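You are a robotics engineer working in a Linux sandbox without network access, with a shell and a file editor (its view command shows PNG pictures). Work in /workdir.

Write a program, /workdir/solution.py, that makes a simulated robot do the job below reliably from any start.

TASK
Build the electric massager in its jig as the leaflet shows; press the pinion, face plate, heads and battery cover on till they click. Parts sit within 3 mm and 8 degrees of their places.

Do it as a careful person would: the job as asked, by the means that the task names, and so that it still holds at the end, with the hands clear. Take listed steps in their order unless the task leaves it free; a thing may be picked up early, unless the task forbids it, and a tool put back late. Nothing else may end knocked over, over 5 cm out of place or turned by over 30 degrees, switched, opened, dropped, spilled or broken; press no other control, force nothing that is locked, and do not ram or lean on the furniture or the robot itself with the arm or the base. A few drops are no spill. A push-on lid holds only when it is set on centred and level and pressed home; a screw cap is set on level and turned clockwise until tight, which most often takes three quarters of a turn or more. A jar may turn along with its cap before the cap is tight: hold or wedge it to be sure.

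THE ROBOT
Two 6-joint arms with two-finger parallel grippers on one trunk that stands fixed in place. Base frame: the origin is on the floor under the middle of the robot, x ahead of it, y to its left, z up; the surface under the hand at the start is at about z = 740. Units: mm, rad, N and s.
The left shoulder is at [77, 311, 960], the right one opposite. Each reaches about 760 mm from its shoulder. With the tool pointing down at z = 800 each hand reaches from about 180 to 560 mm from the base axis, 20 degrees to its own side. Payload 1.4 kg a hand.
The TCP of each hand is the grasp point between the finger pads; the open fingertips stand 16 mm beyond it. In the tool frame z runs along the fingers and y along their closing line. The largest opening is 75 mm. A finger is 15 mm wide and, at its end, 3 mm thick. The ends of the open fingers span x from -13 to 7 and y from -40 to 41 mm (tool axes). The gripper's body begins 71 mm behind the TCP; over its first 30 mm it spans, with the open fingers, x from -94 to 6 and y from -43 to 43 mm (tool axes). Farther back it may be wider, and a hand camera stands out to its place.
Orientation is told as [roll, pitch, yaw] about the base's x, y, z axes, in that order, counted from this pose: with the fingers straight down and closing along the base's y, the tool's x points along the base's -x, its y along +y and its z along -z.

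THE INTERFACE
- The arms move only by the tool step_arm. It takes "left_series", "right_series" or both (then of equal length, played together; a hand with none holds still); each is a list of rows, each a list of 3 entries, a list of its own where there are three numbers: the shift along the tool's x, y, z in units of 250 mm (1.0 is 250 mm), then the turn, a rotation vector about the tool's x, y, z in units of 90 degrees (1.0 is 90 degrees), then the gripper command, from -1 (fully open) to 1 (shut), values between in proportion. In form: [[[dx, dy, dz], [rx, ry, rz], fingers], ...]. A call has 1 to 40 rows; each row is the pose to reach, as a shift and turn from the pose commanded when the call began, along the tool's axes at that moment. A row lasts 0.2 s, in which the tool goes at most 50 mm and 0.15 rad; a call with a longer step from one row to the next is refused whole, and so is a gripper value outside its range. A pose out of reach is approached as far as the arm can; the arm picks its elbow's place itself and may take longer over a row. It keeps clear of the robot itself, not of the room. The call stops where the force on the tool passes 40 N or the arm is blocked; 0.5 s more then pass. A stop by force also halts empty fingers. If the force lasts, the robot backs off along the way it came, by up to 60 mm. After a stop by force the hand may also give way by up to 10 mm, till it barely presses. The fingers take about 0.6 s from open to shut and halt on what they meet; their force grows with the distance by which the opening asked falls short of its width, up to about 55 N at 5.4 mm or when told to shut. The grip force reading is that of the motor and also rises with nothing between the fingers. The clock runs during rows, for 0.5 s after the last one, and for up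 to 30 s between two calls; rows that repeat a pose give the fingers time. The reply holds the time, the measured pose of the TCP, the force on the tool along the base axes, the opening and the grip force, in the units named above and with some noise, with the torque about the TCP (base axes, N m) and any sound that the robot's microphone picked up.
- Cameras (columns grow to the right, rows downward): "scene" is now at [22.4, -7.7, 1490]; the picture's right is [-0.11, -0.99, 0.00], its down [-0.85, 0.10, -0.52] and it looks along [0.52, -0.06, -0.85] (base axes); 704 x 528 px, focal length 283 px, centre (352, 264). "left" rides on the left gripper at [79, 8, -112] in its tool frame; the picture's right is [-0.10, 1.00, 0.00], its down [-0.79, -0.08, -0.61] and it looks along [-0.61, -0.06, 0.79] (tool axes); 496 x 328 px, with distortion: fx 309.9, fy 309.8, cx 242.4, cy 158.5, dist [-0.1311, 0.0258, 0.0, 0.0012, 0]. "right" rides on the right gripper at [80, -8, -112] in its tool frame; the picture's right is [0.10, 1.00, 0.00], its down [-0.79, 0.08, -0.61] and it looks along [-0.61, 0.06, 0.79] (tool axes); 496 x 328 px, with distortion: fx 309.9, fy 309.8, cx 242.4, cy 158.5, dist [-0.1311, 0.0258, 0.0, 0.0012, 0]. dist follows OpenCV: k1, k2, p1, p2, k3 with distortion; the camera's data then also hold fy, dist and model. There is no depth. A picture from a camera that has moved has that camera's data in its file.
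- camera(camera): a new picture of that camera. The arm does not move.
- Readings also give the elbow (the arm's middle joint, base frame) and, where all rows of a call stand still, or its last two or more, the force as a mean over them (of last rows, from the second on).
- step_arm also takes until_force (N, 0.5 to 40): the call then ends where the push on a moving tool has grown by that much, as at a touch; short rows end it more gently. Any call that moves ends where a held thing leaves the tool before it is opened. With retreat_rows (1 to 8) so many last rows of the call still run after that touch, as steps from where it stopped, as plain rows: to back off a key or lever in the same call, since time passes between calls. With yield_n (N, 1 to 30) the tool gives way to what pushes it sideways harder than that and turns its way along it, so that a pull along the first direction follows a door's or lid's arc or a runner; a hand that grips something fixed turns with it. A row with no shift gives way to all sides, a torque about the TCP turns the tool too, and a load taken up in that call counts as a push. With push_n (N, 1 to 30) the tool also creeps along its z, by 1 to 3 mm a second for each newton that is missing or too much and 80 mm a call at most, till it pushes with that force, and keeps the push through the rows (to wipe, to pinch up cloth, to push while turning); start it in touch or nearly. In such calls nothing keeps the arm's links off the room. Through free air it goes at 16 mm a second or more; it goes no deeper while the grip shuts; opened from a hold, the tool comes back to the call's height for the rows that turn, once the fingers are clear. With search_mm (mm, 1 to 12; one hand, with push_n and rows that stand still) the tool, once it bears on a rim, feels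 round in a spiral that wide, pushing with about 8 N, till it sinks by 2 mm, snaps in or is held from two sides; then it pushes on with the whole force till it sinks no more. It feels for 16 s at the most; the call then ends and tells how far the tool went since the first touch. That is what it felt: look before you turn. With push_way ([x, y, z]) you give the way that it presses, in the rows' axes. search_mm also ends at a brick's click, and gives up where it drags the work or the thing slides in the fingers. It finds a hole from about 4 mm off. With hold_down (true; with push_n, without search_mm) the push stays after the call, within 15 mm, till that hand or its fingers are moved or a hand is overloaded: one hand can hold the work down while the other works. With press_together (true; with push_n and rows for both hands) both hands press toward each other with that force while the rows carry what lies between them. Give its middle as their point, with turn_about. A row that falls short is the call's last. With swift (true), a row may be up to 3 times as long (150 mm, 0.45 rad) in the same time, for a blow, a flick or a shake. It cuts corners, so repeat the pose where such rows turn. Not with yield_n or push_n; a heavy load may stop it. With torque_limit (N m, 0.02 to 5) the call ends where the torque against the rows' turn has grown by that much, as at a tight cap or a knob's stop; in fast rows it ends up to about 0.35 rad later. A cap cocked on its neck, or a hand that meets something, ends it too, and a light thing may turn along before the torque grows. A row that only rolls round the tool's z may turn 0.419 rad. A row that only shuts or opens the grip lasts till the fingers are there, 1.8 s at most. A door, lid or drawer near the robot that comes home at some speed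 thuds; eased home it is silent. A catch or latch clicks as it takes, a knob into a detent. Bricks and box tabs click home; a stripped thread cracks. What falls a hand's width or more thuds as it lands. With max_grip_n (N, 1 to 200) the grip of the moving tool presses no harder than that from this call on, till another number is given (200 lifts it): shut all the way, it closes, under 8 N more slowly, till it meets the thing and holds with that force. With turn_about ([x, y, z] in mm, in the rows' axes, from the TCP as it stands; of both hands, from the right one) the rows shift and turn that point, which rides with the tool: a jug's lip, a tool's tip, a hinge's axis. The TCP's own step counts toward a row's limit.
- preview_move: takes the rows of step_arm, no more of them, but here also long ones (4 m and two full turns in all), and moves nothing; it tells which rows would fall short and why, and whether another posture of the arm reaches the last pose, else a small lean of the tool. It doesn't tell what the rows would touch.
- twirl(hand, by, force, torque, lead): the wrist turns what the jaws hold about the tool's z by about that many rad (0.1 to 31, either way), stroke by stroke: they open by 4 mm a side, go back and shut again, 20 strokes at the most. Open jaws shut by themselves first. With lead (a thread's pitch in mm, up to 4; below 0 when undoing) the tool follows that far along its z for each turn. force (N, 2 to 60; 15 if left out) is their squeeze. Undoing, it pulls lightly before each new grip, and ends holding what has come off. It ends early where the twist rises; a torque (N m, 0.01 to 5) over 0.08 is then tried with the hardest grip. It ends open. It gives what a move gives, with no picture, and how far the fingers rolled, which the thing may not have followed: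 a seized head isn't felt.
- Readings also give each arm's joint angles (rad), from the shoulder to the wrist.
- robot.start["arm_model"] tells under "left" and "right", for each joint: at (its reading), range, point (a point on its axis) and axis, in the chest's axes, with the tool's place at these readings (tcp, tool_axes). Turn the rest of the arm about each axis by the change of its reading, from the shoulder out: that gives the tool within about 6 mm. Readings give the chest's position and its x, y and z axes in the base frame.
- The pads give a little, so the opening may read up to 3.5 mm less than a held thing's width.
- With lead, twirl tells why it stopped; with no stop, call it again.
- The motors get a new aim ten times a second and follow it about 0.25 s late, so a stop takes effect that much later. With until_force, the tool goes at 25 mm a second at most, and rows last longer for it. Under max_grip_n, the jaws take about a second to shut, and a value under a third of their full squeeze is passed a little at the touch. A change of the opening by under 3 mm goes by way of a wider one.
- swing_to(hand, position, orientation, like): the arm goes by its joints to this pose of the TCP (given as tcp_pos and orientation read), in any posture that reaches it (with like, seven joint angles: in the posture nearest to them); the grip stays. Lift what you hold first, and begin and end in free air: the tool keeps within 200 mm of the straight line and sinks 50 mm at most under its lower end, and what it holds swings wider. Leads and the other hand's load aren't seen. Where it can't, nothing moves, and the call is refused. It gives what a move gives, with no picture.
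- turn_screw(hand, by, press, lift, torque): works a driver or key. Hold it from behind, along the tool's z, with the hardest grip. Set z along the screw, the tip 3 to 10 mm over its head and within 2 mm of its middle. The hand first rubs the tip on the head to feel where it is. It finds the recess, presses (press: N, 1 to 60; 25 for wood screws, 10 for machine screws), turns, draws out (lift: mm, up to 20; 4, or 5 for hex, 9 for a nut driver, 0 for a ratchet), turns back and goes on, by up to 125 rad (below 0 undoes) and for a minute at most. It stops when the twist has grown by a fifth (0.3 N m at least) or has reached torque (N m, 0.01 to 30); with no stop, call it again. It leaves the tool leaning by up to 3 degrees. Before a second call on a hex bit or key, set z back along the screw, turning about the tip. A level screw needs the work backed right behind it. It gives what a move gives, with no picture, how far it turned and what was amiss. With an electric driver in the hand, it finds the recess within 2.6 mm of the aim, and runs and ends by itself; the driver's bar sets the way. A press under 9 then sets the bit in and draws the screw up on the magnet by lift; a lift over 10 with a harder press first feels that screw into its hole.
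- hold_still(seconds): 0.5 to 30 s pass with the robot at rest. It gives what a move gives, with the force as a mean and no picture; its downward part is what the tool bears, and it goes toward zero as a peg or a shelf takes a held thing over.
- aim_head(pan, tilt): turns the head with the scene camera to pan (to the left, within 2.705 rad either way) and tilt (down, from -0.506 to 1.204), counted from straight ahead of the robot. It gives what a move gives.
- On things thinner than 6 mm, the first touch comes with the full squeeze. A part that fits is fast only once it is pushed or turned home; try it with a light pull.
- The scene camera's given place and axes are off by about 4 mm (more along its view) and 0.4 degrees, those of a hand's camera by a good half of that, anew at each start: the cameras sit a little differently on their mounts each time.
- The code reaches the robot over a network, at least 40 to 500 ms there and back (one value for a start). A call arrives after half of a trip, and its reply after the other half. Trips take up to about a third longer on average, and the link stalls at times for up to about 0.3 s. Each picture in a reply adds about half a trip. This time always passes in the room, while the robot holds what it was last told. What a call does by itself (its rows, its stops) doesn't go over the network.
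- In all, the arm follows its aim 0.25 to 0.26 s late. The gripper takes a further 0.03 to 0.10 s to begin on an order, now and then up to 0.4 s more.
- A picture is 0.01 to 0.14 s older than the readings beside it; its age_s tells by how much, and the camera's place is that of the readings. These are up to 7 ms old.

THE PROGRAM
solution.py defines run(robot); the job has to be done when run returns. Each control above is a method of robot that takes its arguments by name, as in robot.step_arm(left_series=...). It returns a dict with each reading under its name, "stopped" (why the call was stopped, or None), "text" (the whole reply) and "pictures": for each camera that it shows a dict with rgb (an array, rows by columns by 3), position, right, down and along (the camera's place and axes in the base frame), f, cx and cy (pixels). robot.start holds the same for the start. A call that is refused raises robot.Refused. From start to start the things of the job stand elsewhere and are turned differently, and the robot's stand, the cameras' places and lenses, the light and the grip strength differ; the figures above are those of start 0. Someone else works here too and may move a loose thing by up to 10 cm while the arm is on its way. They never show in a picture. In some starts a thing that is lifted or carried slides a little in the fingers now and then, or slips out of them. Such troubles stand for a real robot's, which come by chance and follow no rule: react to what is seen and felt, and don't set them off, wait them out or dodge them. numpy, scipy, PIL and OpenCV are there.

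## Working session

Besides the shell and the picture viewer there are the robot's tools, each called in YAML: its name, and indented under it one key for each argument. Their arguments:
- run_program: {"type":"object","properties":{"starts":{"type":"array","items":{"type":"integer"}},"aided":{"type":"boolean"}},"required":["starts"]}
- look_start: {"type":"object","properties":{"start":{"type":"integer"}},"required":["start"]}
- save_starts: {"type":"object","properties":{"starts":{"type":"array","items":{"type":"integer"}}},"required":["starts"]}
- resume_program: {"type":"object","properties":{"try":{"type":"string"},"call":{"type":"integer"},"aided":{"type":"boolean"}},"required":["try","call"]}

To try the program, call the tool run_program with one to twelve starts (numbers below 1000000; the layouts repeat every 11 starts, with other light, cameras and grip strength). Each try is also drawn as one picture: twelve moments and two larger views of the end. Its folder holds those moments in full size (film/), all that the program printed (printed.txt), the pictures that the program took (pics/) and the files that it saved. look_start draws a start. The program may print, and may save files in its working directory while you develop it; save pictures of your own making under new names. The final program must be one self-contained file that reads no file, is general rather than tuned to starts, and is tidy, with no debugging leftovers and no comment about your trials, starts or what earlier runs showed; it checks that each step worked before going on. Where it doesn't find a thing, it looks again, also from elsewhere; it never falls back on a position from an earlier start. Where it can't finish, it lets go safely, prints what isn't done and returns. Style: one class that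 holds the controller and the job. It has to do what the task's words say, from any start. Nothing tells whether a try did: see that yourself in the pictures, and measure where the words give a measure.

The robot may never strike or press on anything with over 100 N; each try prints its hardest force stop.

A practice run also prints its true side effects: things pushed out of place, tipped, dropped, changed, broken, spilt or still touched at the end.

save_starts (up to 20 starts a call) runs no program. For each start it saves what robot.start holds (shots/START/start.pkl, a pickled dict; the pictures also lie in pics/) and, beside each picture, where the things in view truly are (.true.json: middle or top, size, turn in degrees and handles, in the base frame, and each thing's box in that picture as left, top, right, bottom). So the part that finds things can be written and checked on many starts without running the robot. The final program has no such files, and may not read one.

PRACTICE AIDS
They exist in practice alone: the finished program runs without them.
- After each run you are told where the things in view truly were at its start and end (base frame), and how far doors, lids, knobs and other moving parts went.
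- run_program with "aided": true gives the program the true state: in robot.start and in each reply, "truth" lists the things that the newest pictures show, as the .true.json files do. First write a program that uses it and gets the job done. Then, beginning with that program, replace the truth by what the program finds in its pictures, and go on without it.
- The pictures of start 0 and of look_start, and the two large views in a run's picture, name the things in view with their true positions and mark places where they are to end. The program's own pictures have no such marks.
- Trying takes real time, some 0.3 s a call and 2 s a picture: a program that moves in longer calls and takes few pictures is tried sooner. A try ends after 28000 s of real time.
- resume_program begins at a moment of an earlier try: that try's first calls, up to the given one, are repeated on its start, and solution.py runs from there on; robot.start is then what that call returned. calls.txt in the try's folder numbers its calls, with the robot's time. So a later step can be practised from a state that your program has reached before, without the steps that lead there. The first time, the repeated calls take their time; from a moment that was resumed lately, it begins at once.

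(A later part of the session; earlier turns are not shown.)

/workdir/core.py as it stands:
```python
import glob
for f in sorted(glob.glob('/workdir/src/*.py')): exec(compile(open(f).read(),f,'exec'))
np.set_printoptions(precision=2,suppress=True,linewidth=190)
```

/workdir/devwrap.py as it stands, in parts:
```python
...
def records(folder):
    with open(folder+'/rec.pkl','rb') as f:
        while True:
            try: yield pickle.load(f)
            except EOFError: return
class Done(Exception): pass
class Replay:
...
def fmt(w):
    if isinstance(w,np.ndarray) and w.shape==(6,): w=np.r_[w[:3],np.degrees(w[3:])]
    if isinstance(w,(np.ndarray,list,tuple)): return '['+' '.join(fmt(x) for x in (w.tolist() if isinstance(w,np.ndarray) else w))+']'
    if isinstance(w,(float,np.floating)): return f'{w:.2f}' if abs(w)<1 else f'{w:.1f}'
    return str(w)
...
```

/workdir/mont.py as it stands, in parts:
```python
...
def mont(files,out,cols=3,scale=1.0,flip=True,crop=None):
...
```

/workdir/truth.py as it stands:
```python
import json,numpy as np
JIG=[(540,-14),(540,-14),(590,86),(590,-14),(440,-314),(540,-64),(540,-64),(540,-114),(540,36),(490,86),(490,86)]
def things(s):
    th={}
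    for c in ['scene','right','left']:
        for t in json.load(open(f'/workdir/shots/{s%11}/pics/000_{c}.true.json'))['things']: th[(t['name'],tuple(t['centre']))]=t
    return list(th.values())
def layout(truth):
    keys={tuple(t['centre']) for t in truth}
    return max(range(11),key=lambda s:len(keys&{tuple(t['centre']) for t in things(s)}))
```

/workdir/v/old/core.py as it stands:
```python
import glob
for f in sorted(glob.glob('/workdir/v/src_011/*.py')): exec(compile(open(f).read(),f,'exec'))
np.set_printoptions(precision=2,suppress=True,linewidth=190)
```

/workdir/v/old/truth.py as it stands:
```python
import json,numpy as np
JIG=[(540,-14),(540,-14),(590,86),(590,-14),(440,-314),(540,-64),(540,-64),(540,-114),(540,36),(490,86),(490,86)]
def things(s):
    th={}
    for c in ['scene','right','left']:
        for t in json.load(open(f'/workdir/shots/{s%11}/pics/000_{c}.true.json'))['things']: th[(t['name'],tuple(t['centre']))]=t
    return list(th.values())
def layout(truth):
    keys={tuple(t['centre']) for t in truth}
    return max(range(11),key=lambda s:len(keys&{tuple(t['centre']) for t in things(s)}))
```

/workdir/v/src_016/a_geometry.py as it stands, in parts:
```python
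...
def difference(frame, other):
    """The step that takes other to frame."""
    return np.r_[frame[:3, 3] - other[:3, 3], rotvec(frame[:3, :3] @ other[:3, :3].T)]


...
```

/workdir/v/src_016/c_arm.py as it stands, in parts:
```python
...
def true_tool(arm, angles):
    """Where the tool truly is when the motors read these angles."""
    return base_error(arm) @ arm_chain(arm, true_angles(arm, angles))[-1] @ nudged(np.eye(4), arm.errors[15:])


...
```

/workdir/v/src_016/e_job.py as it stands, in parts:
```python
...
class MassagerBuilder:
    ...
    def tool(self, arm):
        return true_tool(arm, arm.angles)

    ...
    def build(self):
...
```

```bash
cd /workdir && grep -n -v -E "^ *[0-9]+ t[0-9]+ (held|pressed|urged|grasp miss|sight|align|try|lowered|home)" runs/016_start29/trace.txt | cut -c1-220 | tail -n 90
```

```text
4: 15 t38 new head [566.8 -238.3] 0.59 [] 
5: 15 t38 new gear [480.4 89.2] 0.79 [] 
6: 15 t38 new switch [508.4 0.89] 0.66 [] 
7: 15 t38 new gear [601.4 112.3] 0.78 [124.1] 
8: 15 t38 calibrated 6 [-0.02 -0.56 0.84 3.0 -3.0 -0.25 0.02 0.05 -0.05] [15.4 -7.4 -1.5] [1.6 1.0 -4.6 0.01 -0.00 -0.01] [544.4 -84.3 740.0] -0.17 
9: 28 t77 new gear [415.0 118.6] 0.71 [71.1 186.6] 
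10: 28 t77 new motor [386.2 60.9] 0.72 [] 
11: 28 t77 calibrated 6 [0.43 0.12 0.26 -1.0 2.1 -2.2 -0.03 -0.08 0.11] [-1.8 4.0 2.7] [-4.2 1.9 1.5 -0.05 0.01 0.02] [543.1 -84.0 740.0] -0.50 
12: 30 t89 new head [590.4 -339.5] 0.63 [102.9] 
13: 34 t101 new battery cover [372.3 -494.8] 0.80 [] 
14: 34 t101 new head [527.2 -533.6] 0.62 [296.3 204.2] 
15: 34 t101 new head [524.4 -377.0] 0.53 [143.2 76.0 156.6] 
16: 47 t142 new gear [472.1 305.7] 0.71 [214.1 229.3 194.8] 
17: 47 t142 found 14 1 
18: 47 t142 PLAN motor True right 24 25.0 [1.0 1.0] [15.0 1.8] 2.3 [384.6 61.5] [543.1 -84.0] 
22: 53 t159 gripped 22.5 59.9 
33: 62 t178 release 2.3 
34: 66 t183 rests at [0.53 -0.10 0.16 -0.66 0.71 0.06] 0.56 
35: 66 t183 PLAN pinion True left 12 35.0 [1.0 0.92] [3.5 5.2] 2.7 [595.6 0.81] [543.1 -84.0] 
41: 74 t205 gripped 10.5 59.7 
49: 81 t221 HEARD snap 
52: 82 t222 release 8.0 
53: 85 t228 PLAN gear True right 12 25.0 [1.0 1.0] [15.0 5.2] 3.0 [413.9 120.5] [561.3 -66.2] 
57: 91 t247 gripped 10.8 60.2 
66: 98 t263 release 8.0 
67:102 t268 rests at [0.42 -0.14 0.35 -0.14 0.00 16.1] 0.72 
68:102 t268 PLAN gear True right 12 30.0 [1.0 1.0] [15.0 5.2] 2.9 [476.2 93.3] [561.0 -102.2] 
76:111 t287 gripped 10.8 59.5 
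85:118 t303 release 8.0 
86:122 t308 rests at [0.77 0.05 -0.33 0.15 -0.22 0.46] 0.77 
87:122 t308 PLAN gear True left 12 30.0 [1.0 1.0] [11.6 5.2] 2.9 [598.6 114.4] [525.3 -65.9] 
89:125 t319 SETBACK the gear isn't where it was 
90:128 t325 PLAN gear True left 12 30.0 [1.0 1.0] [15.0 5.2] 2.9 [472.1 305.7] [525.3 -65.9] 
96:135 t342 gripped 10.8 60.0 
108:145 t364 release 8.0 
109:149 t369 rests at [0.64 -0.78 -0.24 -0.19 -0.62 -1.2] 0.83 
110:151 t374 new gear [542.9 87.7] 0.66 [] 
111:151 t374 PLAN gear True left 12 35.0 [1.0 1.00] [15.0 5.2] 2.8 [542.9 87.7] [525.0 -101.9] 
117:158 t391 gripped 10.8 60.1 
127:166 t410 release 8.0 
128:170 t414 rests at [0.57 -0.68 -0.36 0.15 -0.47 16.4] 0.79 
129:170 t414 PLAN face plate True right 16 25.0 [1.0 1.0] [11.4 4.9] 3.0 [426.1 -189.0] [543.1 -84.0] 
133:176 t433 gripped 14.4 60.0 
141:183 t448 HEARD snap 
144:184 t449 release 8.0 
145:187 t454 PLAN head True right 26 25.0 [1.0 1.0] [4.9 5.0] 2.9 [565.5 -238.4] [561.3 -66.2] 
151:194 t468 gripped 24.6 60.1 
160:202 t485 HEARD snap 
163:203 t487 release 8.0 
164:206 t492 PLAN head True right 26 25.0 [1.0 1.0] [4.9 2.3] 2.4 [591.2 -338.7] [561.0 -102.2] 
170:213 t510 gripped 24.6 60.1 
180:222 t529 HEARD snap 
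183:223 t531 release 2.3 
184:226 t536 PLAN head True right 26 25.0 [1.0 1.0] [6.7 5.0] 2.9 [526.4 -535.2] [525.3 -65.9] 
190:233 t551 gripped 24.9 60.0 
199:241 t570 HEARD snap 
202:242 t571 release 8.0 
203:245 t577 PLAN head True right 26 35.0 [1.0 1.0] [4.9 4.0] 2.8 [525.6 -374.4] [525.0 -101.9] 
207:250 t588 gripped 24.9 60.2 
216:258 t606 HEARD snap 
219:259 t608 release 8.0 
220:262 t613 PLAN switch True right 16 30.0 [1.0 1.0] [3.1 2.0] 2.3 [503.6 3.9] [542.3 -173.2] 
223:266 t622 SETBACK the switch isn't where it was 
224:271 t632 new switch [504.9 3.6] 0.60 [] 
225:271 t632 PLAN switch True right 16 30.0 [1.0 1.0] [2.8 2.0] 2.3 [504.9 3.6] [542.3 -173.2] 
228:275 t640 SETBACK the switch isn't where it was 
229:280 t650 new switch [504.6 3.3] 0.63 [] 
230:280 t650 PLAN switch True right 16 35.0 [1.0 1.0] [3.2 2.0] 2.2 [504.6 3.3] [542.3 -173.2] 
233:284 t659 SETBACK the switch isn't where it was 
234:289 t670 new switch [504.2 3.5] 0.65 [] 
235:289 t670 PLAN switch True right 16 30.0 [1.0 1.0] [2.8 2.0] 2.3 [504.2 3.5] [542.3 -173.2] 
238:293 t678 SETBACK the switch isn't where it was 
239:298 t688 new switch [504.4 3.7] 0.63 [] 
240:298 t688 PLAN switch True right 16 30.0 [1.0 1.0] [3.0 2.0] 2.3 [504.4 3.7] [542.3 -173.2] 
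243:302 t697 SETBACK the switch isn't where it was 
244:307 t707 new switch [504.2 3.4] 0.63 [] 
245:307 t707 PLAN switch True right 16 35.0 [1.0 1.0] [3.2 2.0] 2.2 [504.2 3.4] [542.3 -173.2] 
248:311 t716 SETBACK the switch isn't where it was 
249:316 t726 new switch [504.3 3.3] 0.64 [] 
250:316 t726 PLAN switch True right 16 35.0 [1.0 1.0] [3.2 2.0] 2.2 [504.3 3.3] [542.3 -173.2] 
253:320 t735 SETBACK the switch isn't where it was 
254:325 t745 new switch [504.5 3.5] 0.64 [] 
255:325 t745 PLAN switch True right 16 35.0 [1.0 1.0] [3.2 2.0] 2.2 [504.5 3.5] [542.3 -173.2] 
258:329 t754 SETBACK the switch isn't where it was 
259:334 t764 new switch [504.5 3.8] 0.61 [] 
260:334 t764 PLAN switch True right 16 30.0 [1.0 1.0] [3.1 2.0] 2.3 [504.5 3.8] [542.3 -173.2] 
263:338 t773 SETBACK the switch isn't where it was 
264:343 t783 new switch [504.7 3.7] 0.65 [] 
265:343 t783 PLAN switch True right 16 30.0 [1.0 1.0] [3.0 2.0] 2.3 [504.7 3.7] [542.3 -173.2] 
268:347 t792 SETBACK the switch isn't where it was 
```

View /workdir/runs/016_start29/film.png

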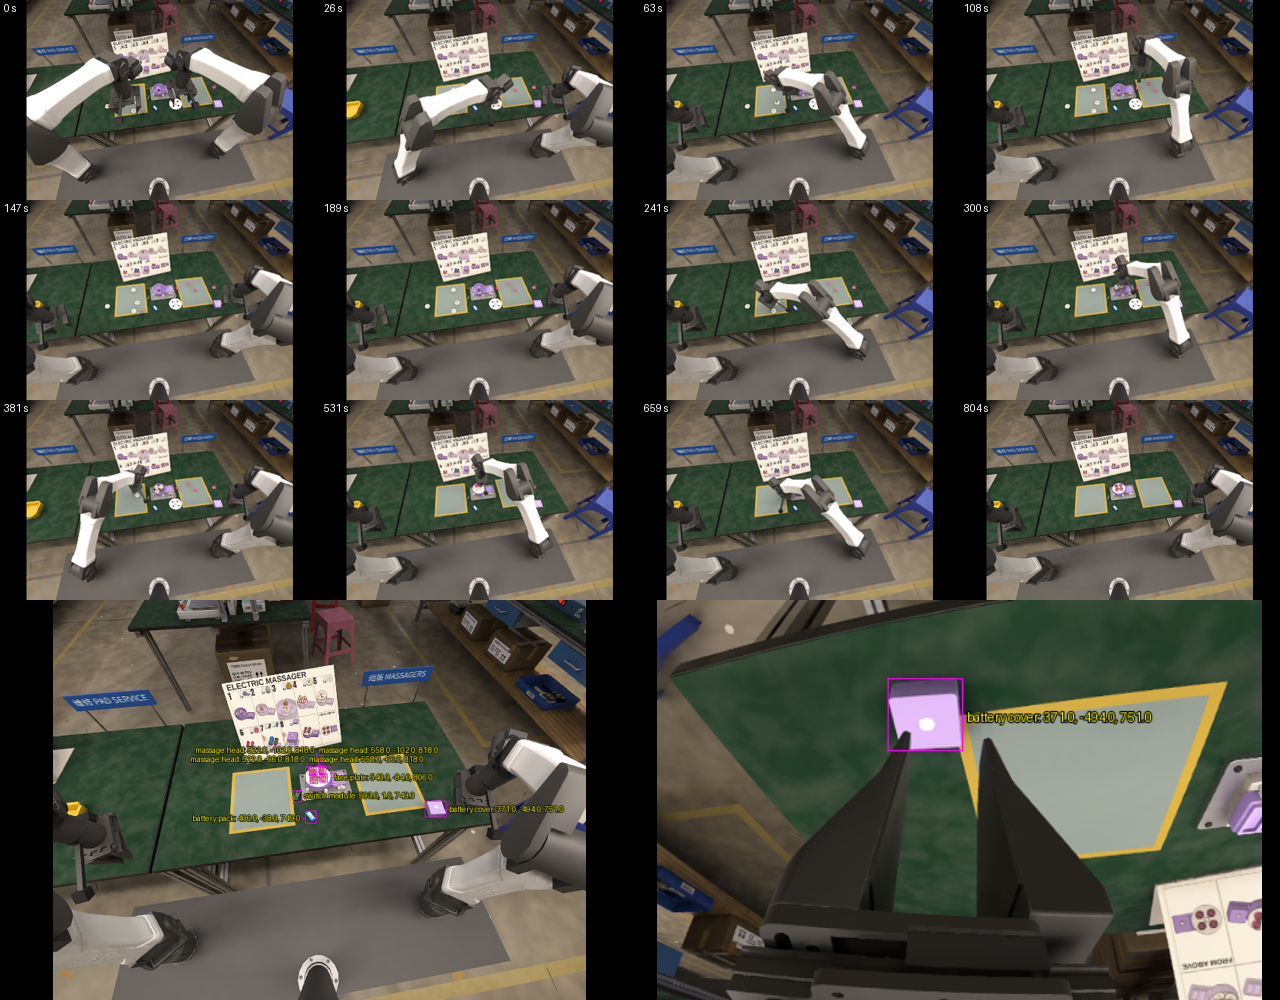

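```bash
cd /workdir && sed -n 220,232p runs/016_start29/trace.txt | cut -c1-200; ls runs/016_start29/ov | tail -n 30 | tr '\n' ' '; cat mont.py; cat dv.py; grep -n -E "SETBACK|INCOMPLETE|pop|PLAN" runs/016_start23/trace.txt | cut -c1-200
```

```text
262 t613 PLAN switch True right 16 30.0 [1.0 1.0] [3.1 2.0] 2.3 [503.6 3.9] [542.3 -173.2] 
264 t618 sight switch 0.66 128 [1.4 -0.39 1.9 0.09 0.13 0.27] 
266 t622 sight switch 0.00 123 [0.17 -1.5 0.15 0.02 0.05 -0.18] 
266 t622 SETBACK the switch isn't where it was 
271 t632 new switch [504.9 3.6] 0.60 [] 
271 t632 PLAN switch True right 16 30.0 [1.0 1.0] [2.8 2.0] 2.3 [504.9 3.6] [542.3 -173.2] 
273 t637 sight switch 0.68 127 [1.6 -2.9 2.0 0.10 0.14 0.26] 
275 t640 sight switch 0.00 127 [-0.03 0.67 -0.44 -0.03 -0.03 0.07] 
275 t640 SETBACK the switch isn't where it was 
280 t650 new switch [504.6 3.3] 0.63 [] 
280 t650 PLAN switch True right 16 35.0 [1.0 1.0] [3.2 2.0] 2.2 [504.6 3.3] [542.3 -173.2] 
282 t655 sight switch 0.66 125 [1.7 -2.2 2.3 0.12 0.17 0.45] 
284 t659 sight switch 0.00 123 [-0.37 0.23 -0.53 0.07 0.06 0.20] 
217_0.jpg 228_0.jpg 230_0.jpg 232_0.jpg 235_0.jpg 237_0.jpg 247_0.jpg 249_0.jpg 252_0.jpg 254_0.jpg 264_0.jpg 266_0.jpg 273_0.jpg 275_0.jpg 282_0.jpg 284_0.jpg 291_0.jpg 293_0.jpg 300_0.jpg 302_0.jpg 309_0.jpg 311_0.jpg 318_0.jpg 320_0.jpg 327_0.jpg 329_0.jpg 336_0.jpg 338_0.jpg 345_0.jpg 347_0.jpg import sys,cv2,numpy as np,os
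def mont(files,out,cols=3,scale=1.0,flip=True,crop=None):
    ims=[]
    for f in files:
        im=cv2.imread(f) if isinstance(f,str) else f
        if flip and im.shape[:2]==(328,496): im=im[::-1,::-1]
        if crop: im=im[crop[1]:crop[3],crop[0]:crop[2]]
        im=cv2.resize(im,None,fx=scale,fy=scale,interpolation=cv2.INTER_CUBIC)
        if isinstance(f,str): cv2.putText(im,os.path.basename(f),(3,14),0,0.5,(0,255,255),1)
        ims.append(im)
    h=max(i.shape[0] for i in ims);w=max(i.shape[1] for i in ims)
    rows=(len(ims)+cols-1)//cols
    M=np.zeros((rows*h,cols*w,3),np.uint8)
    for k,i in enumerate(ims): M[k//cols*h:k//cols*h+i.shape[0],k%cols*w:k%cols*w+i.shape[1]]=i
    cv2.imwrite(out,M)
if __name__=='__main__':
    mont(sys.argv[4:],sys.argv[1],int(sys.argv[2]),float(sys.argv[3]))
from devwrap import *
def load(s):
    out=[]
    for d in pickle.load(open(f'/workdir/v/views_{s}.pkl','rb')):
        v=Record(**d);v.start=s;v.raw=v.rgb;v.frame=v.tool@v.mount;out.append(v)
    return out
def ready(v):
    w=Record(**vars(v));w.rgb=v.raw.astype(np.float32);w.smooth=cv2.GaussianBlur(w.rgb,(0,0),0.7)
    w.blockers=[(v.tool,hand_solids(v.gap),1.2),(v.other[0],hand_solids(v.other[1]),2.5)];return w
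def sheet(ims,cols,path='/workdir/v/m.png'):
    h=max(i.shape[0] for i in ims);w=max(i.shape[1] for i in ims);rows=-(-len(ims)//cols);o=np.zeros((rows*h,cols*w,3),np.uint8)
    for k,i in enumerate(ims): o[k//cols*h:k//cols*h+i.shape[0],k%cols*w:k%cols*w+i.shape[1]]=i
    cv2.imwrite(path,o)
18: 43 t118 PLAN motor True right 24 30.0 [1.0 1.0] [15.0 1.9] 2.3 [406.8 -183.3] [541.2 16.8] 
33: 60 t155 PLAN pinion True right 12 40.0 [0.81 1.0] [7.5 5.2] 2.5 [648.8 -23.1] [541.2 16.8] 
46: 75 t180 SETBACK the housing isn't seen 
50: 88 t200 PLAN pinion True right 12 40.0 [0.50 1.0] [3.1 5.2] 2.3 [657.4 -10.6] [541.2 16.8] 
54: 92 t206 SETBACK the pinion isn't where it was 
55: 95 t211 PLAN pinion True right 12 40.0 [0.64 1.0] [4.1 5.2] 2.4 [652.5 -12.5] [541.2 16.8] 
68:110 t234 SETBACK the housing isn't seen 
72:123 t255 PLAN pinion True right 12 44.0 [0.59 1.0] [7.6 5.2] 2.1 [660.5 -7.8] [541.2 16.8] 
74:125 t257 SETBACK the pinion isn't where it was 
79:133 t279 PLAN pinion True right 12 40.0 [0.70 1.0] [3.6 5.2] 2.4 [649.5 -11.7] [541.2 16.8] 
88:145 t306 SETBACK the housing isn't seen 
92:157 t326 PLAN pinion True right 12 44.0 [0.46 1.0] [7.8 5.2] 2.0 [664.1 -4.0] [541.2 16.8] 
94:159 t328 SETBACK the pinion isn't where it was 
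101:167 t350 PLAN pinion True right 12 44.0 [0.96 1.0] [2.9 5.2] 2.3 [651.5 -9.6] [541.2 16.8] 
123:189 t396 PLAN gear True left 12 30.0 [1.0 1.0] [7.7 5.2] 2.9 [456.2 -33.9] [559.2 34.9] 
146:214 t446 PLAN gear True right 12 30.0 [1.0 1.0] [15.0 5.2] 2.9 [560.7 -169.9] [559.3 -1.1] 
161:231 t481 PLAN gear True left 12 25.0 [1.0 1.0] [15.0 5.2] 3.0 [553.0 334.2] [523.2 34.7] 
178:250 t518 PLAN gear True left 12 44.0 [0.75 1.0] [14.6 5.2] 2.3 [698.9 364.8] [523.3 -1.3] 
199:272 t558 PLAN face plate True right 16 35.0 [0.87 1.0] [12.1 3.7] 2.7 [689.6 -245.8] [541.2 16.8] 
215:289 t595 PLAN head True right 26 35.0 [1.0 1.0] [4.9 4.6] 2.8 [436.1 -107.7] [559.2 34.9] 
232:306 t626 PLAN head True left 26 40.0 [1.0 0.92] [5.0 3.8] 2.5 [399.1 37.9] [559.3 -1.1] 
259:333 t684 PLAN head True right 26 35.0 [1.0 1.0] [3.0 4.6] 2.8 [500.5 -125.1] [523.2 34.7] 
277:360 t748 PLAN head True right 26 35.0 [1.0 1.0] [4.9 4.0] 2.8 [468.3 -242.8] [523.3 -1.3] 
295:379 t788 PLAN switch True right 16 25.0 [1.0 1.0] [8.9 2.0] 2.4 [457.2 56.6] [541.6 -72.3] 
311:396 t816 PLAN battery False left 42 30.0 [0.97 1.0] [13.4 14.4] 2.9 [619.3 260.4] [410.0 -20.0] 
322:414 t852 PLAN battery True right 42 30.0 [1.0 1.0] [15.0 6.5] 2.9 [409.2 -18.4] [541.5 -49.3] 
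336:430 t887 PLAN battery cover True right 56 25.0 [1.0 0.98] [15.0 8.7] 2.9 [507.7 -364.9] [541.6 -60.3] 
```

```bash
cd /workdir && python3 mont.py v/m.png 4 0.8 runs/016_start29/ov/{264_0,266_0,273_0,275_0}.jpg; sed -n 33,122p runs/016_start23/trace.txt | cut -c1-200; ls runs/016_start23/pics | head -n 60 | tr '\n' ' '
```

```text
 60 t155 PLAN pinion True right 12 40.0 [0.81 1.0] [7.5 5.2] 2.5 [648.8 -23.1] [541.2 16.8] 
 62 t159 sight pinion 0.57 88 [3.1 5.2 0.52 -0.01 0.07 5.0] 
 64 t162 sight pinion 0.60 85 [0.68 5.4 -1.9 -0.01 0.03 -1.1] 
 64 t162 grasp miss [-0.18 5.0 -1.6 -0.12 0.10 -0.19] 
 66 t166 sight pinion 0.58 88 [1.2 1.2 -0.64 -0.02 0.03 0.59] 
 66 t166 grasp miss [0.28 1.2 -1.7 -0.22 0.30 0.08] 
 68 t169 sight pinion 0.62 90 [0.15 -0.10 0.30 0.01 0.01 27.7] 
 68 t169 grasp miss [0.81 0.72 4.1 0.11 -0.19 0.08] 
 70 t172 sight pinion 0.62 89 [0.57 0.16 -0.33 0.00 0.00 1.2] 
 70 t172 grasp miss [-2.0 -1.9 -4.3 -0.16 0.59 -0.06] 
 72 t175 sight pinion 0.61 87 [0.59 -0.58 0.01 0.07 0.04 1.6] 
 72 t175 grasp miss [1.8 -0.29 2.3 0.25 -0.45 -0.06] 
 73 t177 gripped 10.0 57.7 
 75 t180 SETBACK the housing isn't seen 
 75 t180 RECOVER pinion 10.0 10.0 [541.4 15.0 830.3] 
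 81 t191 set down [656.2 -9.6 739.5] [-3.1 -1.1 4.0] 
 85 t196 sight pinion 0.65 89 [1.3 -0.94 0.91 0.03 0.04 0.14] 
 88 t200 PLAN pinion True right 12 40.0 [0.50 1.0] [3.1 5.2] 2.3 [657.4 -10.6] [541.2 16.8] 
 90 t202 sight pinion 0.66 88 [-4.5 -0.71 -10.6 -0.05 0.08 -0.80] 
 92 t206 sight pinion 0.19 83 [2.2 1.3 5.2 0.03 0.00 15.6] 
 92 t206 new pinion [652.5 -12.5] 0.46 [] 
 92 t206 SETBACK the pinion isn't where it was 
 95 t211 PLAN pinion True right 12 40.0 [0.64 1.0] [4.1 5.2] 2.4 [652.5 -12.5] [541.2 16.8] 
 97 t213 sight pinion 0.66 89 [3.0 1.2 0.09 0.02 0.04 9.6] 
 99 t216 sight pinion 0.60 88 [0.76 0.89 -1.5 -0.03 0.05 -0.71] 
 99 t216 grasp miss [-0.07 1.4 -2.9 0.07 0.31 -0.32] 
101 t219 sight pinion 0.64 89 [0.31 1.0 0.59 -0.00 0.00 -0.32] 
101 t219 grasp miss [-4.5 -0.18 -5.4 -0.47 0.90 0.04] 
103 t223 sight pinion 0.64 89 [-0.13 0.25 -0.48 -0.02 0.03 0.22] 
103 t223 grasp miss [-2.1 1.2 -2.7 -0.04 0.26 0.02] 
105 t226 sight pinion 0.60 85 [-0.38 0.02 0.56 -0.00 -0.03 -0.10] 
105 t226 grasp miss [-0.81 1.3 3.6 0.05 -0.07 0.10] 
107 t229 sight pinion 0.60 88 [0.19 0.36 -0.24 -0.01 0.00 0.42] 
107 t229 grasp miss [-1.3 0.98 0.10 -0.00 0.28 0.09] 
108 t231 gripped 10.0 57.7 
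110 t234 SETBACK the housing isn't seen 
110 t234 RECOVER pinion 10.0 10.0 [535.1 14.4 828.5] 
116 t246 set down [657.4 -7.9 739.0] [-1.7 1.0 2.5] 
120 t250 sight pinion 0.67 90 [3.1 0.05 1.6 -0.07 -0.02 28.4] 
123 t255 PLAN pinion True right 12 44.0 [0.59 1.0] [7.6 5.2] 2.1 [660.5 -7.8] [541.2 16.8] 
125 t257 sight pinion 0.00 89 [6.0 -2.0 4.8 -0.01 0.01 2.1] 
125 t257 SETBACK the pinion isn't where it was 
130 t266 sight switch 0.00 145 [2.2 4.9 7.5 0.01 0.07 -11.5] 
130 t266 new battery [566.1 191.4] 0.52 [88.1] 
133 t279 new battery [618.9 260.1] 0.70 [86.6] 
133 t279 new pinion [649.5 -11.7] 0.51 [] 
133 t279 PLAN pinion True right 12 40.0 [0.70 1.0] [3.6 5.2] 2.4 [649.5 -11.7] [541.2 16.8] 
136 t291 sight pinion 0.64 90 [5.6 3.0 1.5 0.01 0.10 12.7] 
138 t295 sight pinion 0.64 86 [2.0 1.9 -2.0 -0.04 0.03 -1.1] 
138 t295 grasp miss [1.9 2.1 -4.6 0.02 -0.10 0.11] 
140 t298 sight pinion 0.57 88 [1.00 0.98 -0.22 0.01 0.02 0.28] 
140 t298 grasp miss [-0.18 1.1 -1.4 -0.13 0.30 -0.13] 
142 t301 sight pinion 0.61 88 [0.71 0.76 -0.16 -0.04 0.03 0.42] 
142 t301 grasp miss [0.04 1.0 -0.68 -0.02 -0.12 0.06] 
143 t303 gripped 10.0 58.2 
145 t306 SETBACK the housing isn't seen 
145 t306 RECOVER pinion 10.0 10.0 [536.7 11.4 827.3] 
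150 t317 set down [662.2 -3.3 739.7] [-0.40 -0.40 1.7] 
154 t321 sight pinion 0.67 90 [1.9 -0.76 1.7 0.04 0.07 1.3] 
157 t326 PLAN pinion True right 12 44.0 [0.46 1.0] [7.8 5.2] 2.0 [664.1 -4.0] [541.2 16.8] 
159 t328 sight pinion 0.00 80 [-7.6 6.8 1.7 0.00 0.04 0.35] 
159 t328 SETBACK the pinion isn't where it was 
164 t338 sight gear 0.00 126 [7.7 -5.2 4.4 0.00 0.00 12.3] 
164 t338 new head [693.9 -18.6] 0.51 [272.9 222.4 300.2 314.2] 
164 t338 new gear [689.8 -95.2] 0.46 [241.1 450.6 460.1] 
167 t350 new head [500.2 -123.8] 0.58 [66.1 220.4 190.7 118.3] 
167 t350 new gear [560.7 -169.9] 0.73 [171.4 504.1 552.3 149.1] 
167 t350 new pinion [651.5 -9.6] 0.55 [] 
167 t350 PLAN pinion True right 12 44.0 [0.96 1.0] [2.9 5.2] 2.3 [651.5 -9.6] [541.2 16.8] 
170 t363 sight pinion 0.72 49 [1.0 1.4 1.9 -0.04 0.00 8.9] 
170 t363 sight head 0.00 177 [-2.1 4.0 9.1 -0.00 -0.04 39.5] 
172 t367 sight pinion 0.62 90 [3.6 3.1 -2.7 0.02 0.09 4.6] 
172 t367 grasp miss [-0.15 2.7 -12.0 -0.35 1.1 0.14] 
174 t370 sight pinion 0.57 80 [-0.02 0.01 0.75 -0.04 0.02 -0.09] 
174 t370 grasp miss [-0.53 2.0 4.4 0.29 -0.40 0.22] 
176 t374 sight pinion 0.60 87 [0.21 0.09 -0.57 0.01 0.02 -0.95] 
176 t374 grasp miss [-1.2 -1.2 -4.2 -0.21 0.26 -0.09] 
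178 t377 sight pinion 0.56 85 [0.40 -0.36 -0.13 0.02 -0.00 -0.19] 
178 t377 grasp miss [1.6 -0.61 0.82 -0.02 -0.22 0.12] 
179 t378 gripped 10.0 57.9 
181 t382 held 0.71 0.70 [-0.13 -0.16 0.07 -0.01 0.01 0.23] [-0.14 0.22 0.72 0.00 0.07 -0.23] 
181 t382 align [5.7 -1.6 31.1 0.28 -0.87 0.00] [0.00 0.00 0.00] 
183 t385 held 0.54 0.57 [0.04 -0.07 0.11 0.42 -0.21 -1.8] [0.14 0.13 0.75 0.00 -0.06 1.8] 
183 t385 align [0.63 -0.21 10.4 0.12 -0.01 -0.00] [0.00 0.00 0.00] 
183 t385 try [-0.58 -0.38 0.00] [0.00 0.00 0.00] 
184 t389 lowered [2.1 1.0 7.1] [0.10 -0.50 1.5] 
185 t390 HEARD snap 
185 t390 urged [1.3 0.58 -0.10] [0.90 0.60 0.10] 
186 t392 pressed [-0.62 0.46 -3.7] [-2.4 -0.90 8.4] 6 
186 t392 release 8.0 
000_left.json 000_left.png 000_right.json 000_right.png 000_scene.json 000_scene.png 004_scene.json 004_scene.png 007_left.json 007_left.png 009_left.json 009_left.png 012_left.json 012_left.png 015_left.json 015_left.png 018_left.json 018_left.png 021_left.json 021_left.png 025_right.json 025_right.png 028_right.json 028_right.png 030_right.json 030_right.png 033_right.json 033_right.png 036_right.json 036_right.png 038_right.json 038_right.png 041_right.json 041_right.png 044_right.json 044_right.png 047_right.json 047_right.png 050_right.json 050_right.png 054_left.json 054_left.png 057_left.json 057_left.png 059_left.json 059_left.png 063_right.json 063_right.png 066_right.json 066_right.png 069_right.json 069_right.png 072_right.json 072_right.png 080_right.json 080_right.png 082_right.json 082_right.png 085_right.json 085_right.png 
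```

View /workdir/v/m.png

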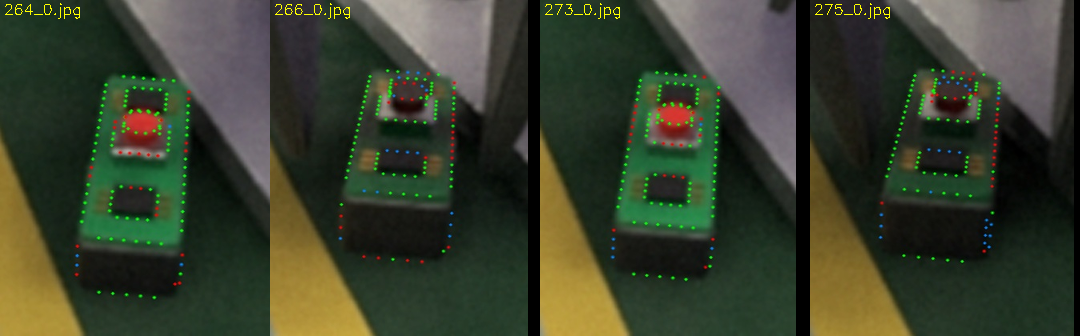

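```bash
cd /workdir && cat > rp.py <<'EOF'
"""helpers: picture of record n"""
from devwrap import *
def recs(folder): return list(records(folder))
def pic(R,n):
    name,kw,r=R[n];return r['pictures'][kw['camera']]
def show(folder,ns,cols=3,path='/workdir/v/m.png',scale=1.0):
    import mont
    R=recs(folder);ims=[]
    for n in ns:
        im=np.ascontiguousarray(np.asarray(pic(R,n)['rgb'],np.uint8)[::-1,::-1,::-1]);cv2.putText(im,str(n),(3,14),0,0.5,(0,255,255),1);ims.append(cv2.resize(im,None,fx=scale,fy=scale))
    mont.mont(ims,path,cols,flip=False)
if __name__=='__main__':
    show(sys.argv[1],[int(a) for a in sys.argv[2:]])
EOF
OMP_NUM_THREADS=1 python3 rp.py runs/016_start23 62 64 68 75 110 145 90 125 181; cat an8.py
```

```text
import sys
from devwrap import *
prev=None
a,b=int(sys.argv[2]),int(sys.argv[3])
for n,(name,kw,r) in enumerate(records(sys.argv[1])):
    if name=='start': prev=r;continue
    if name!='step_arm': continue
    side='left' if 'left_series' in kw else 'right'
    if a<=n<=b:
        rows=kw[side+'_series'];T0=tool_reading(prev,side);T1=tool_reading(r,side)
        want=T0[:3,:3]@(np.array(rows[-1][0])*250)
        print(n,side[0],len(rows),{k:v for k,v in kw.items() if 'series' not in k and k!='push_way'},'asked',want.round(1),'got',(T1[:3,3]-T0[:3,3]).round(1),'F',r[side+'_contact_force'],r['stopped'])
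        extra=[l for l in r['text'].split('\n') if not l.startswith(('left','right','time_s','chest','head pan'))]
        if extra: print('     ',' / '.join(extra)[:300])
    prev=r
```

View /workdir/v/m.png

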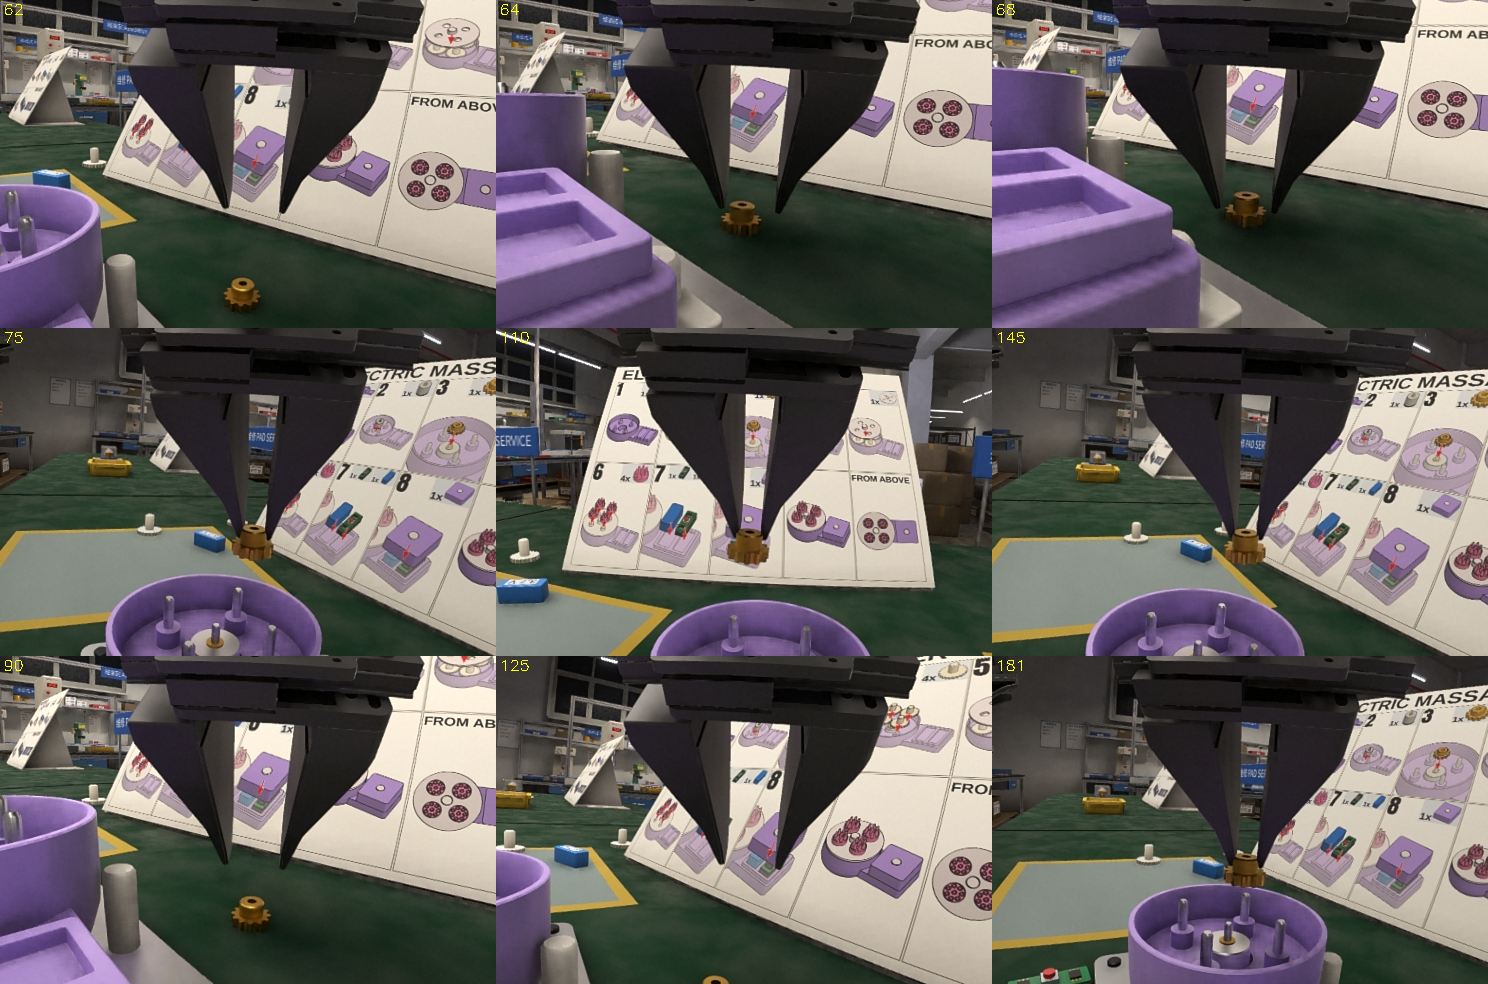

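```bash
cd /workdir && cat > an20.py <<'EOF'
# replay a run with the code it was run with, print lags
import sys,os
from devwrap import *
folder=sys.argv[1];a,b=int(sys.argv[2]),int(sys.argv[3])
class P(Dev):
    out='/tmp'
    def trace(s,*w,**k): pass
    def play(s,arm,course,force=0.0):
        before=arm.angles.copy();lead={k:v.copy() for k,v in arm.lead.items()}
        c,run=super().play(arm,course,force)
        if a<=s.robot.n<=b:
            f=lambda v:' '.join(f'{x*1000:4.0f}' for x in v)
            print(s.robot.n,arm.side[0],len(course),'run',f(run.clip(-.999,.999)),'| lag',f(arm.aim-arm.angles),'| err',f(arm.angles-course[-1]),'| mm',fmt(difference(s.tool(arm),true_tool(arm,course[-1]))[:3]),'| q',fmt(arm.angles[1:5]))
        if s.robot.n>b: raise Done('x')
        return c,run
try: P(Replay(folder)).build()
except Done as e: print(e)
EOF
OMP_NUM_THREADS=1 python3 an20.py runs/016_start23 44 185
```

```text
44 l 12 run  384 -824  999 -431  201  866 | lag    2  -11    9   -7    7    6 | err    2    1   -2    4   -1   -0 | mm [-0.73 0.26 0.21] | q [0.02 1.8 1.1 0.10]
45 r 27 run  858  508  132 -326 -449    1 | lag   -1   13    7   -6  -10    1 | err    5   -3    2   -3    4    6 | mm [-0.37 1.2 0.47] | q [0.41 1.8 0.70 -0.48]
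47 r 9 run    7   64   30  -94   14   14 | lag    5   11    7  -10   13   12 | err   -2    0    1    2   -6   -4 | mm [-0.83 0.05 -0.11] | q [0.47 1.9 0.61 -0.49]
50 r 18 run  370  641  136 -322  359  999 | lag    3   13    5  -11    7    6 | err    1   -2    2    2    4    3 | mm [-0.74 -0.34 0.25] | q [0.89 0.90 0.74 -0.12]
52 r 9 run    7   27   38  -57   14   14 | lag    5   13    9  -12    4    8 | err   -1   -1   -3    3    6    1 | mm [1.0 -0.97 1.3] | q [0.91 0.92 0.70 -0.12]
54 r 14 run    7   37   54  -87   14   14 | lag    3    5   20  -19    5    6 | err    1    7  -12    8    1    2 | mm [0.26 0.88 -0.54] | q [0.93 0.93 0.67 -0.12]
59 r 7 run    0  -53  -66  119    0    0 | lag    1  -27   -5    2   -1    0 | err   -0   13   -2    3   -0   -0 | mm [-1.3 -1.0 -6.3] | q [0.90 0.89 0.74 -0.13]
61 r 11 run -163  258  188 -295  -31   28 | lag   -6   13   21  -16   -9    5 | err    1   -0  -13    5    3    3 | mm [2.1 1.0 4.3] | q [1.1 0.61 0.61 -0.15]
63 r 11 run    7   93   19  -78   14   14 | lag    5   12   11  -12   11   10 | err   -1   -0    1   -0   -4   -3 | mm [-0.14 -0.05 -0.07] | q [1.2 0.61 0.53 -0.16]
65 r 11 run    9   41   18  -46   14   14 | lag    5   21   -3   -0    9    7 | err    0   -8   15  -12   -0    2 | mm [-0.02 0.34 1.3] | q [1.2 0.59 0.53 -0.15]
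67 r 11 run    7   40   18  -46   14   14 | lag    5   15   -4   -1    8    6 | err    0    2    7   -5    2    2 | mm [-1.3 -0.72 -3.5] | q [1.3 0.56 0.55 -0.14]
69 r 11 run    7   30   19  -46   14   14 | lag    2   16   11   -6    6    7 | err    3   -0  -13    4    2   -0 | mm [1.9 2.5 4.2] | q [1.3 0.54 0.56 -0.14]
71 r 10 run    7   30   19  -46   14   14 | lag    2   11   13  -17    7    7 | err    2    5   -7   12    1   -1 | mm [-2.0 0.10 -1.9] | q [1.3 0.53 0.57 -0.15]
74 r 13 run   97   46  895 -436 -156 -206 | lag    0  -13   34   -7   -4   -8 | err    2   27  -24   -5   -3   -1 | mm [3.4 3.7 -5.6] | q [0.82 1.1 0.48 -0.30]
77 r 12 run    1   14  210 -246  153  207 | lag   -0    2    4    3    7    5 | err    2    3   14  -14    0    2 | mm [-1.4 0.80 -5.4] | q [1.2 0.49 0.67 -0.15]
78 r 11 run    7   58   46 -107   14   14 | lag    0   11   11  -14    5    4 | err    2   -7    3    8    1    3 | mm [-1.3 0.41 2.5] | q [1.3 0.54 0.57 -0.15]
84 r 7 run    0  -62  -47  109    0    0 | lag   -1  -26    1    4   -1   -1 | err   -0    8   -8   -0    1   -0 | mm [0.88 -0.06 -2.0] | q [1.2 0.49 0.65 -0.14]
88 r 7 run    0  -17 -121  138    0    0 | lag   -1   -0  -16   19    2    0 | err    0  -20   11  -15   -1   -1 | mm [2.6 1.4 9.8] | q [1.2 0.35 0.78 -0.15]
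89 r 7 run    1   15  226 -233    0    0 | lag   -1  -45   19  -20    1   -2 | err    2   54   -8    9    1    2 | mm [-8.7 -3.2 -31.4] | q [1.3 0.43 0.70 -0.15]
91 r 13 run    7   33  129 -173   14   14 | lag    0   15   13  -29    8    2 | err    0   -6   -1   18   -2    3 | mm [-2.5 -0.33 2.1] | q [1.3 0.56 0.54 -0.15]
95 r 7 run    0  -62  -49  111    0    0 | lag    0  -20   -9   15    3   -1 | err    1    6    1   -6   -1   -1 | mm [-0.23 0.60 -3.5] | q [1.2 0.50 0.66 -0.15]
96 r 8 run    0   29  263 -275    3    1 | lag    0  -14    6   -1    4    3 | err   -0   26    7  -21    4    0 | mm [-0.97 -1.3 -15.9] | q [1.2 0.53 0.63 -0.14]
98 r 9 run    7   56   19  -61   14   14 | lag    1   13    1  -13    9   11 | err   -0   -9   10   -3   -2   -8 | mm [-0.15 -0.35 2.1] | q [1.3 0.54 0.56 -0.15]
100 r 11 run    7   35   19  -46   14   14 | lag    1   10   21  -14    8    7 | err   -0   -0  -16   -0    1    1 | mm [4.0 1.7 6.0] | q [1.3 0.50 0.57 -0.15]
102 r 11 run    7   30   20  -47   14   14 | lag    2   12   23  -21    8    9 | err   -1   -2   -8    7    0   -2 | mm [1.5 -0.10 3.8] | q [1.3 0.49 0.58 -0.14]
104 r 10 run    7   30   19  -46   14   14 | lag    2   10   14  -15    7    8 | err   -0    1    6   -4    1   -0 | mm [-0.72 -0.76 -2.4] | q [1.3 0.51 0.57 -0.14]
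106 r 11 run    7   30   19  -47   14   14 | lag    2   12   10   -8    6    8 | err   -0   -2    6   -8    2    0 | mm [0.75 -0.33 -0.02] | q [1.3 0.51 0.56 -0.14]
109 r 15 run  237   48  901 -478  480  593 | lag    3  -11   23  -23    8    6 | err   -1   22  -10   12   -1    2 | mm [-1.4 -1.6 -9.6] | q [0.80 1.1 0.48 0.34]
112 r 14 run    1  489  158 -217    1    1 | lag    0  -16   14  -11    2   -1 | err    2   21    2   -4    5    8 | mm [-3.0 -0.56 -13.2] | q [1.2 0.44 0.70 -0.14]
113 r 11 run    7   34   60 -114   14   14 | lag    1   10    7   -6    8    8 | err    1  -11    8   -8   -1   -0 | mm [1.0 1.6 4.8] | q [1.3 0.51 0.58 -0.14]
119 r 7 run    0  -53  -56  109    0    0 | lag   -0  -36   15   -4    2    0 | err   -1   20  -23   15   -1   -1 | mm [-0.44 -0.46 -5.6] | q [1.2 0.42 0.70 -0.15]
123 r 7 run    0    6 -147  151    0    0 | lag   -1   19  -22   22   -1   -1 | err   -0  -14   21  -16    2    1 | mm [0.77 0.02 2.6] | q [1.2 0.28 0.84 -0.15]
124 r 9 run    1   31  272 -290 -151 -146 | lag    1  -47   53  -27   -6   -7 | err    1   56  -43   18   -0   -2 | mm [-2.2 -0.57 -20.9] | q [1.3 0.46 0.63 -0.30]
128 r 7 run    0  -34  -99  133    0    0 | lag   -0   -8   20   -5    2    1 | err   -1  -14  -27   16   -1   -1 | mm [3.7 1.4 17.1] | q [1.2 0.33 0.78 -0.30]
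129 r 12 run   13 -571  614  468  323  366 | lag    6  -26   36   -5    9   12 | err   -4    8  -26   11   -2   -4 | mm [3.6 -0.33 3.1] | q [0.65 0.87 1.3 0.02]
131 r 19 run -999 -743  999 -232  -65 -364 | lag   -3  -13    9   -3   -6   -6 | err   -2   -7    9   -6   -0   -3 | mm [-1.2 0.21 -0.75] | q [-0.10 1.9 1.0 -0.04]
132 l 18 run -970  792 -999  350  -53 -261 | lag   -6    5    6   -6   -6   -2 | err    0    5  -14   10    1   -5 | mm [0.24 -0.40 1.4] | q [0.81 0.63 1.5 0.05]
134 l 18 run  966 -790  999 -362   52  265 | lag    9   -9    5   -0    8   10 | err   -5   -2    3   -4   -1   -4 | mm [0.86 -0.99 -0.33] | q [0.02 1.8 1.1 0.10]
135 r 29 run  999  999  220 -394 -102  155 | lag    2   -9   22  -12   -6    4 | err    1   18   -7    5   -1    5 | mm [-2.4 -0.05 -9.0] | q [1.2 0.55 0.63 -0.15]
137 r 10 run    7   84   20  -61   14   14 | lag    2   10   17  -16    7    5 | err    0   -6    1    7    0    2 | mm [-0.51 -0.03 2.9] | q [1.3 0.52 0.58 -0.14]
139 r 11 run    7   44   20  -47   14   14 | lag    3   12   13   -9    9    9 | err   -0   -4    4   -3   -2   -3 | mm [0.43 0.14 1.5] | q [1.3 0.48 0.58 -0.14]
141 r 11 run    7   34   21  -47   14   14 | lag    3    8   24  -20    9    7 | err   -0    2   -9   10   -0    1 | mm [-0.09 0.01 0.80] | q [1.3 0.45 0.61 -0.14]
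144 r 13 run   92   45  910 -411 -162 -212 | lag    1  -15   22  -12   -7   -8 | err    1   24   -2   -4    1   -0 | mm [-1.5 -0.23 -11.5] | q [0.81 1.1 0.48 -0.30]
147 r 12 run    1  518   84 -180  157  209 | lag    0   10   -8  -16    5    6 | err    2   -8   28    1    4    1 | mm [-5.3 -1.9 -5.6] | q [1.2 0.39 0.74 -0.14]
148 r 11 run    7   57   42 -121   14   14 | lag    2    4   16  -17    8    9 | err    1    0   -4    2   -1   -3 | mm [0.30 0.50 0.90] | q [1.3 0.43 0.62 -0.14]
153 r 7 run    0  -50  -65  115    0    0 | lag    0  -24   -7    4    2    2 | err   -0    6    8   -1   -1   -1 | mm [-2.3 -0.96 -6.4] | q [1.3 0.36 0.72 -0.14]
157 r 7 run    0    2 -142  159    0    0 | lag   -1   15  -24   12   -0    0 | err    0  -11   22   -9    1   -0 | mm [-0.95 -0.60 -0.27] | q [1.3 0.26 0.85 -0.14]
158 r 9 run  -32   16  224 -308 -152 -143 | lag   -4  -34    6   -9   -6   -6 | err   -1   38    8   -7   -0   -2 | mm [-5.9 -3.3 -25.9] | q [1.3 0.43 0.65 -0.29]
162 r 7 run    0  -40  -84  124    0    0 | lag   -2   -9   40  -21    2    1 | err   -0  -11  -49   27    0   -1 | mm [5.7 2.3 22.0] | q [1.2 0.30 0.79 -0.30]
163 r 12 run    9 -602  650  462  321  362 | lag    6  -20   27  -26   15   14 | err   -4   -0  -15   32   -7   -6 | mm [-3.5 -2.6 3.7] | q [0.64 0.88 1.3 0.02]
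165 r 19 run -999 -734  999 -253  -60 -362 | lag   -6  -11   12  -16   -5   -8 | err    1   -9    4    1   -1    1 | mm [-0.55 1.2 1.1] | q [-0.10 1.9 1.0 -0.04]
166 l 18 run -966  791 -999  357  -54 -261 | lag   -5   10   -2   -6   -6   -5 | err   -1   -1   -2    7    0   -0 | mm [-1.4 0.18 0.93] | q [0.81 0.64 1.5 0.05]
168 l 18 run  966 -784  999 -359   52  261 | lag   16   -8    5   -4   10   14 | err  -11   -2    3    0   -3   -7 | mm [0.84 -2.7 -0.08] | q [0.02 1.8 1.1 0.10]
169 r 28 run  999  999  135 -571 -117  163 | lag    2   17    7   -3   -7    4 | err    1  -24    8  -11    1    6 | mm [2.9 2.4 13.4] | q [1.1 0.73 0.45 -0.16]
171 r 11 run    7  100   14  -75   14   14 | lag    3   19    4   -3    7    8 | err   -0  -19    9   -9    3    0 | mm [2.8 0.60 9.5] | q [1.2 0.74 0.37 -0.16]
173 r 11 run    7   55   13  -44   14   14 | lag    5    3   15  -14    6    7 | err   -2    8   -8    8    3    1 | mm [-0.11 -1.8 -3.3] | q [1.2 0.68 0.40 -0.15]
175 r 11 run    7   34   13  -44   14   14 | lag    3    9   19  -16    9    7 | err    1   -3   -7    5   -2    0 | mm [0.71 1.7 3.7] | q [1.2 0.68 0.40 -0.16]
177 r 10 run    7   34   13  -44   14   14 | lag    2   11    8  -14    7    4 | err    1   -3    8   -0    1    4 | mm [-1.9 0.18 -0.90] | q [1.2 0.69 0.40 -0.16]
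180 r 13 run   81   55  733 -376 -185 -212 | lag    4    9   18   -4   -5   -9 | err   -1    1   -7  -10   -1    1 | mm [3.9 1.5 3.4] | q [0.75 1.2 0.34 -0.33]
182 r 9 run    8   32   27  -56   14   14 | lag    3    9   13   -9    7    3 | err   -0    1    1   -2    1    2 | mm [-0.07 -0.14 -0.81] | q [0.78 1.3 0.29 -0.33]
184 r 15 run    7   51   36  -85   14   14 | lag    3   16   17   -9    7    8 | err    0   -7   -4   -1   -0   -4 | mm [2.4 1.3 5.5] | q [0.79 1.3 0.27 -0.33]
x
```

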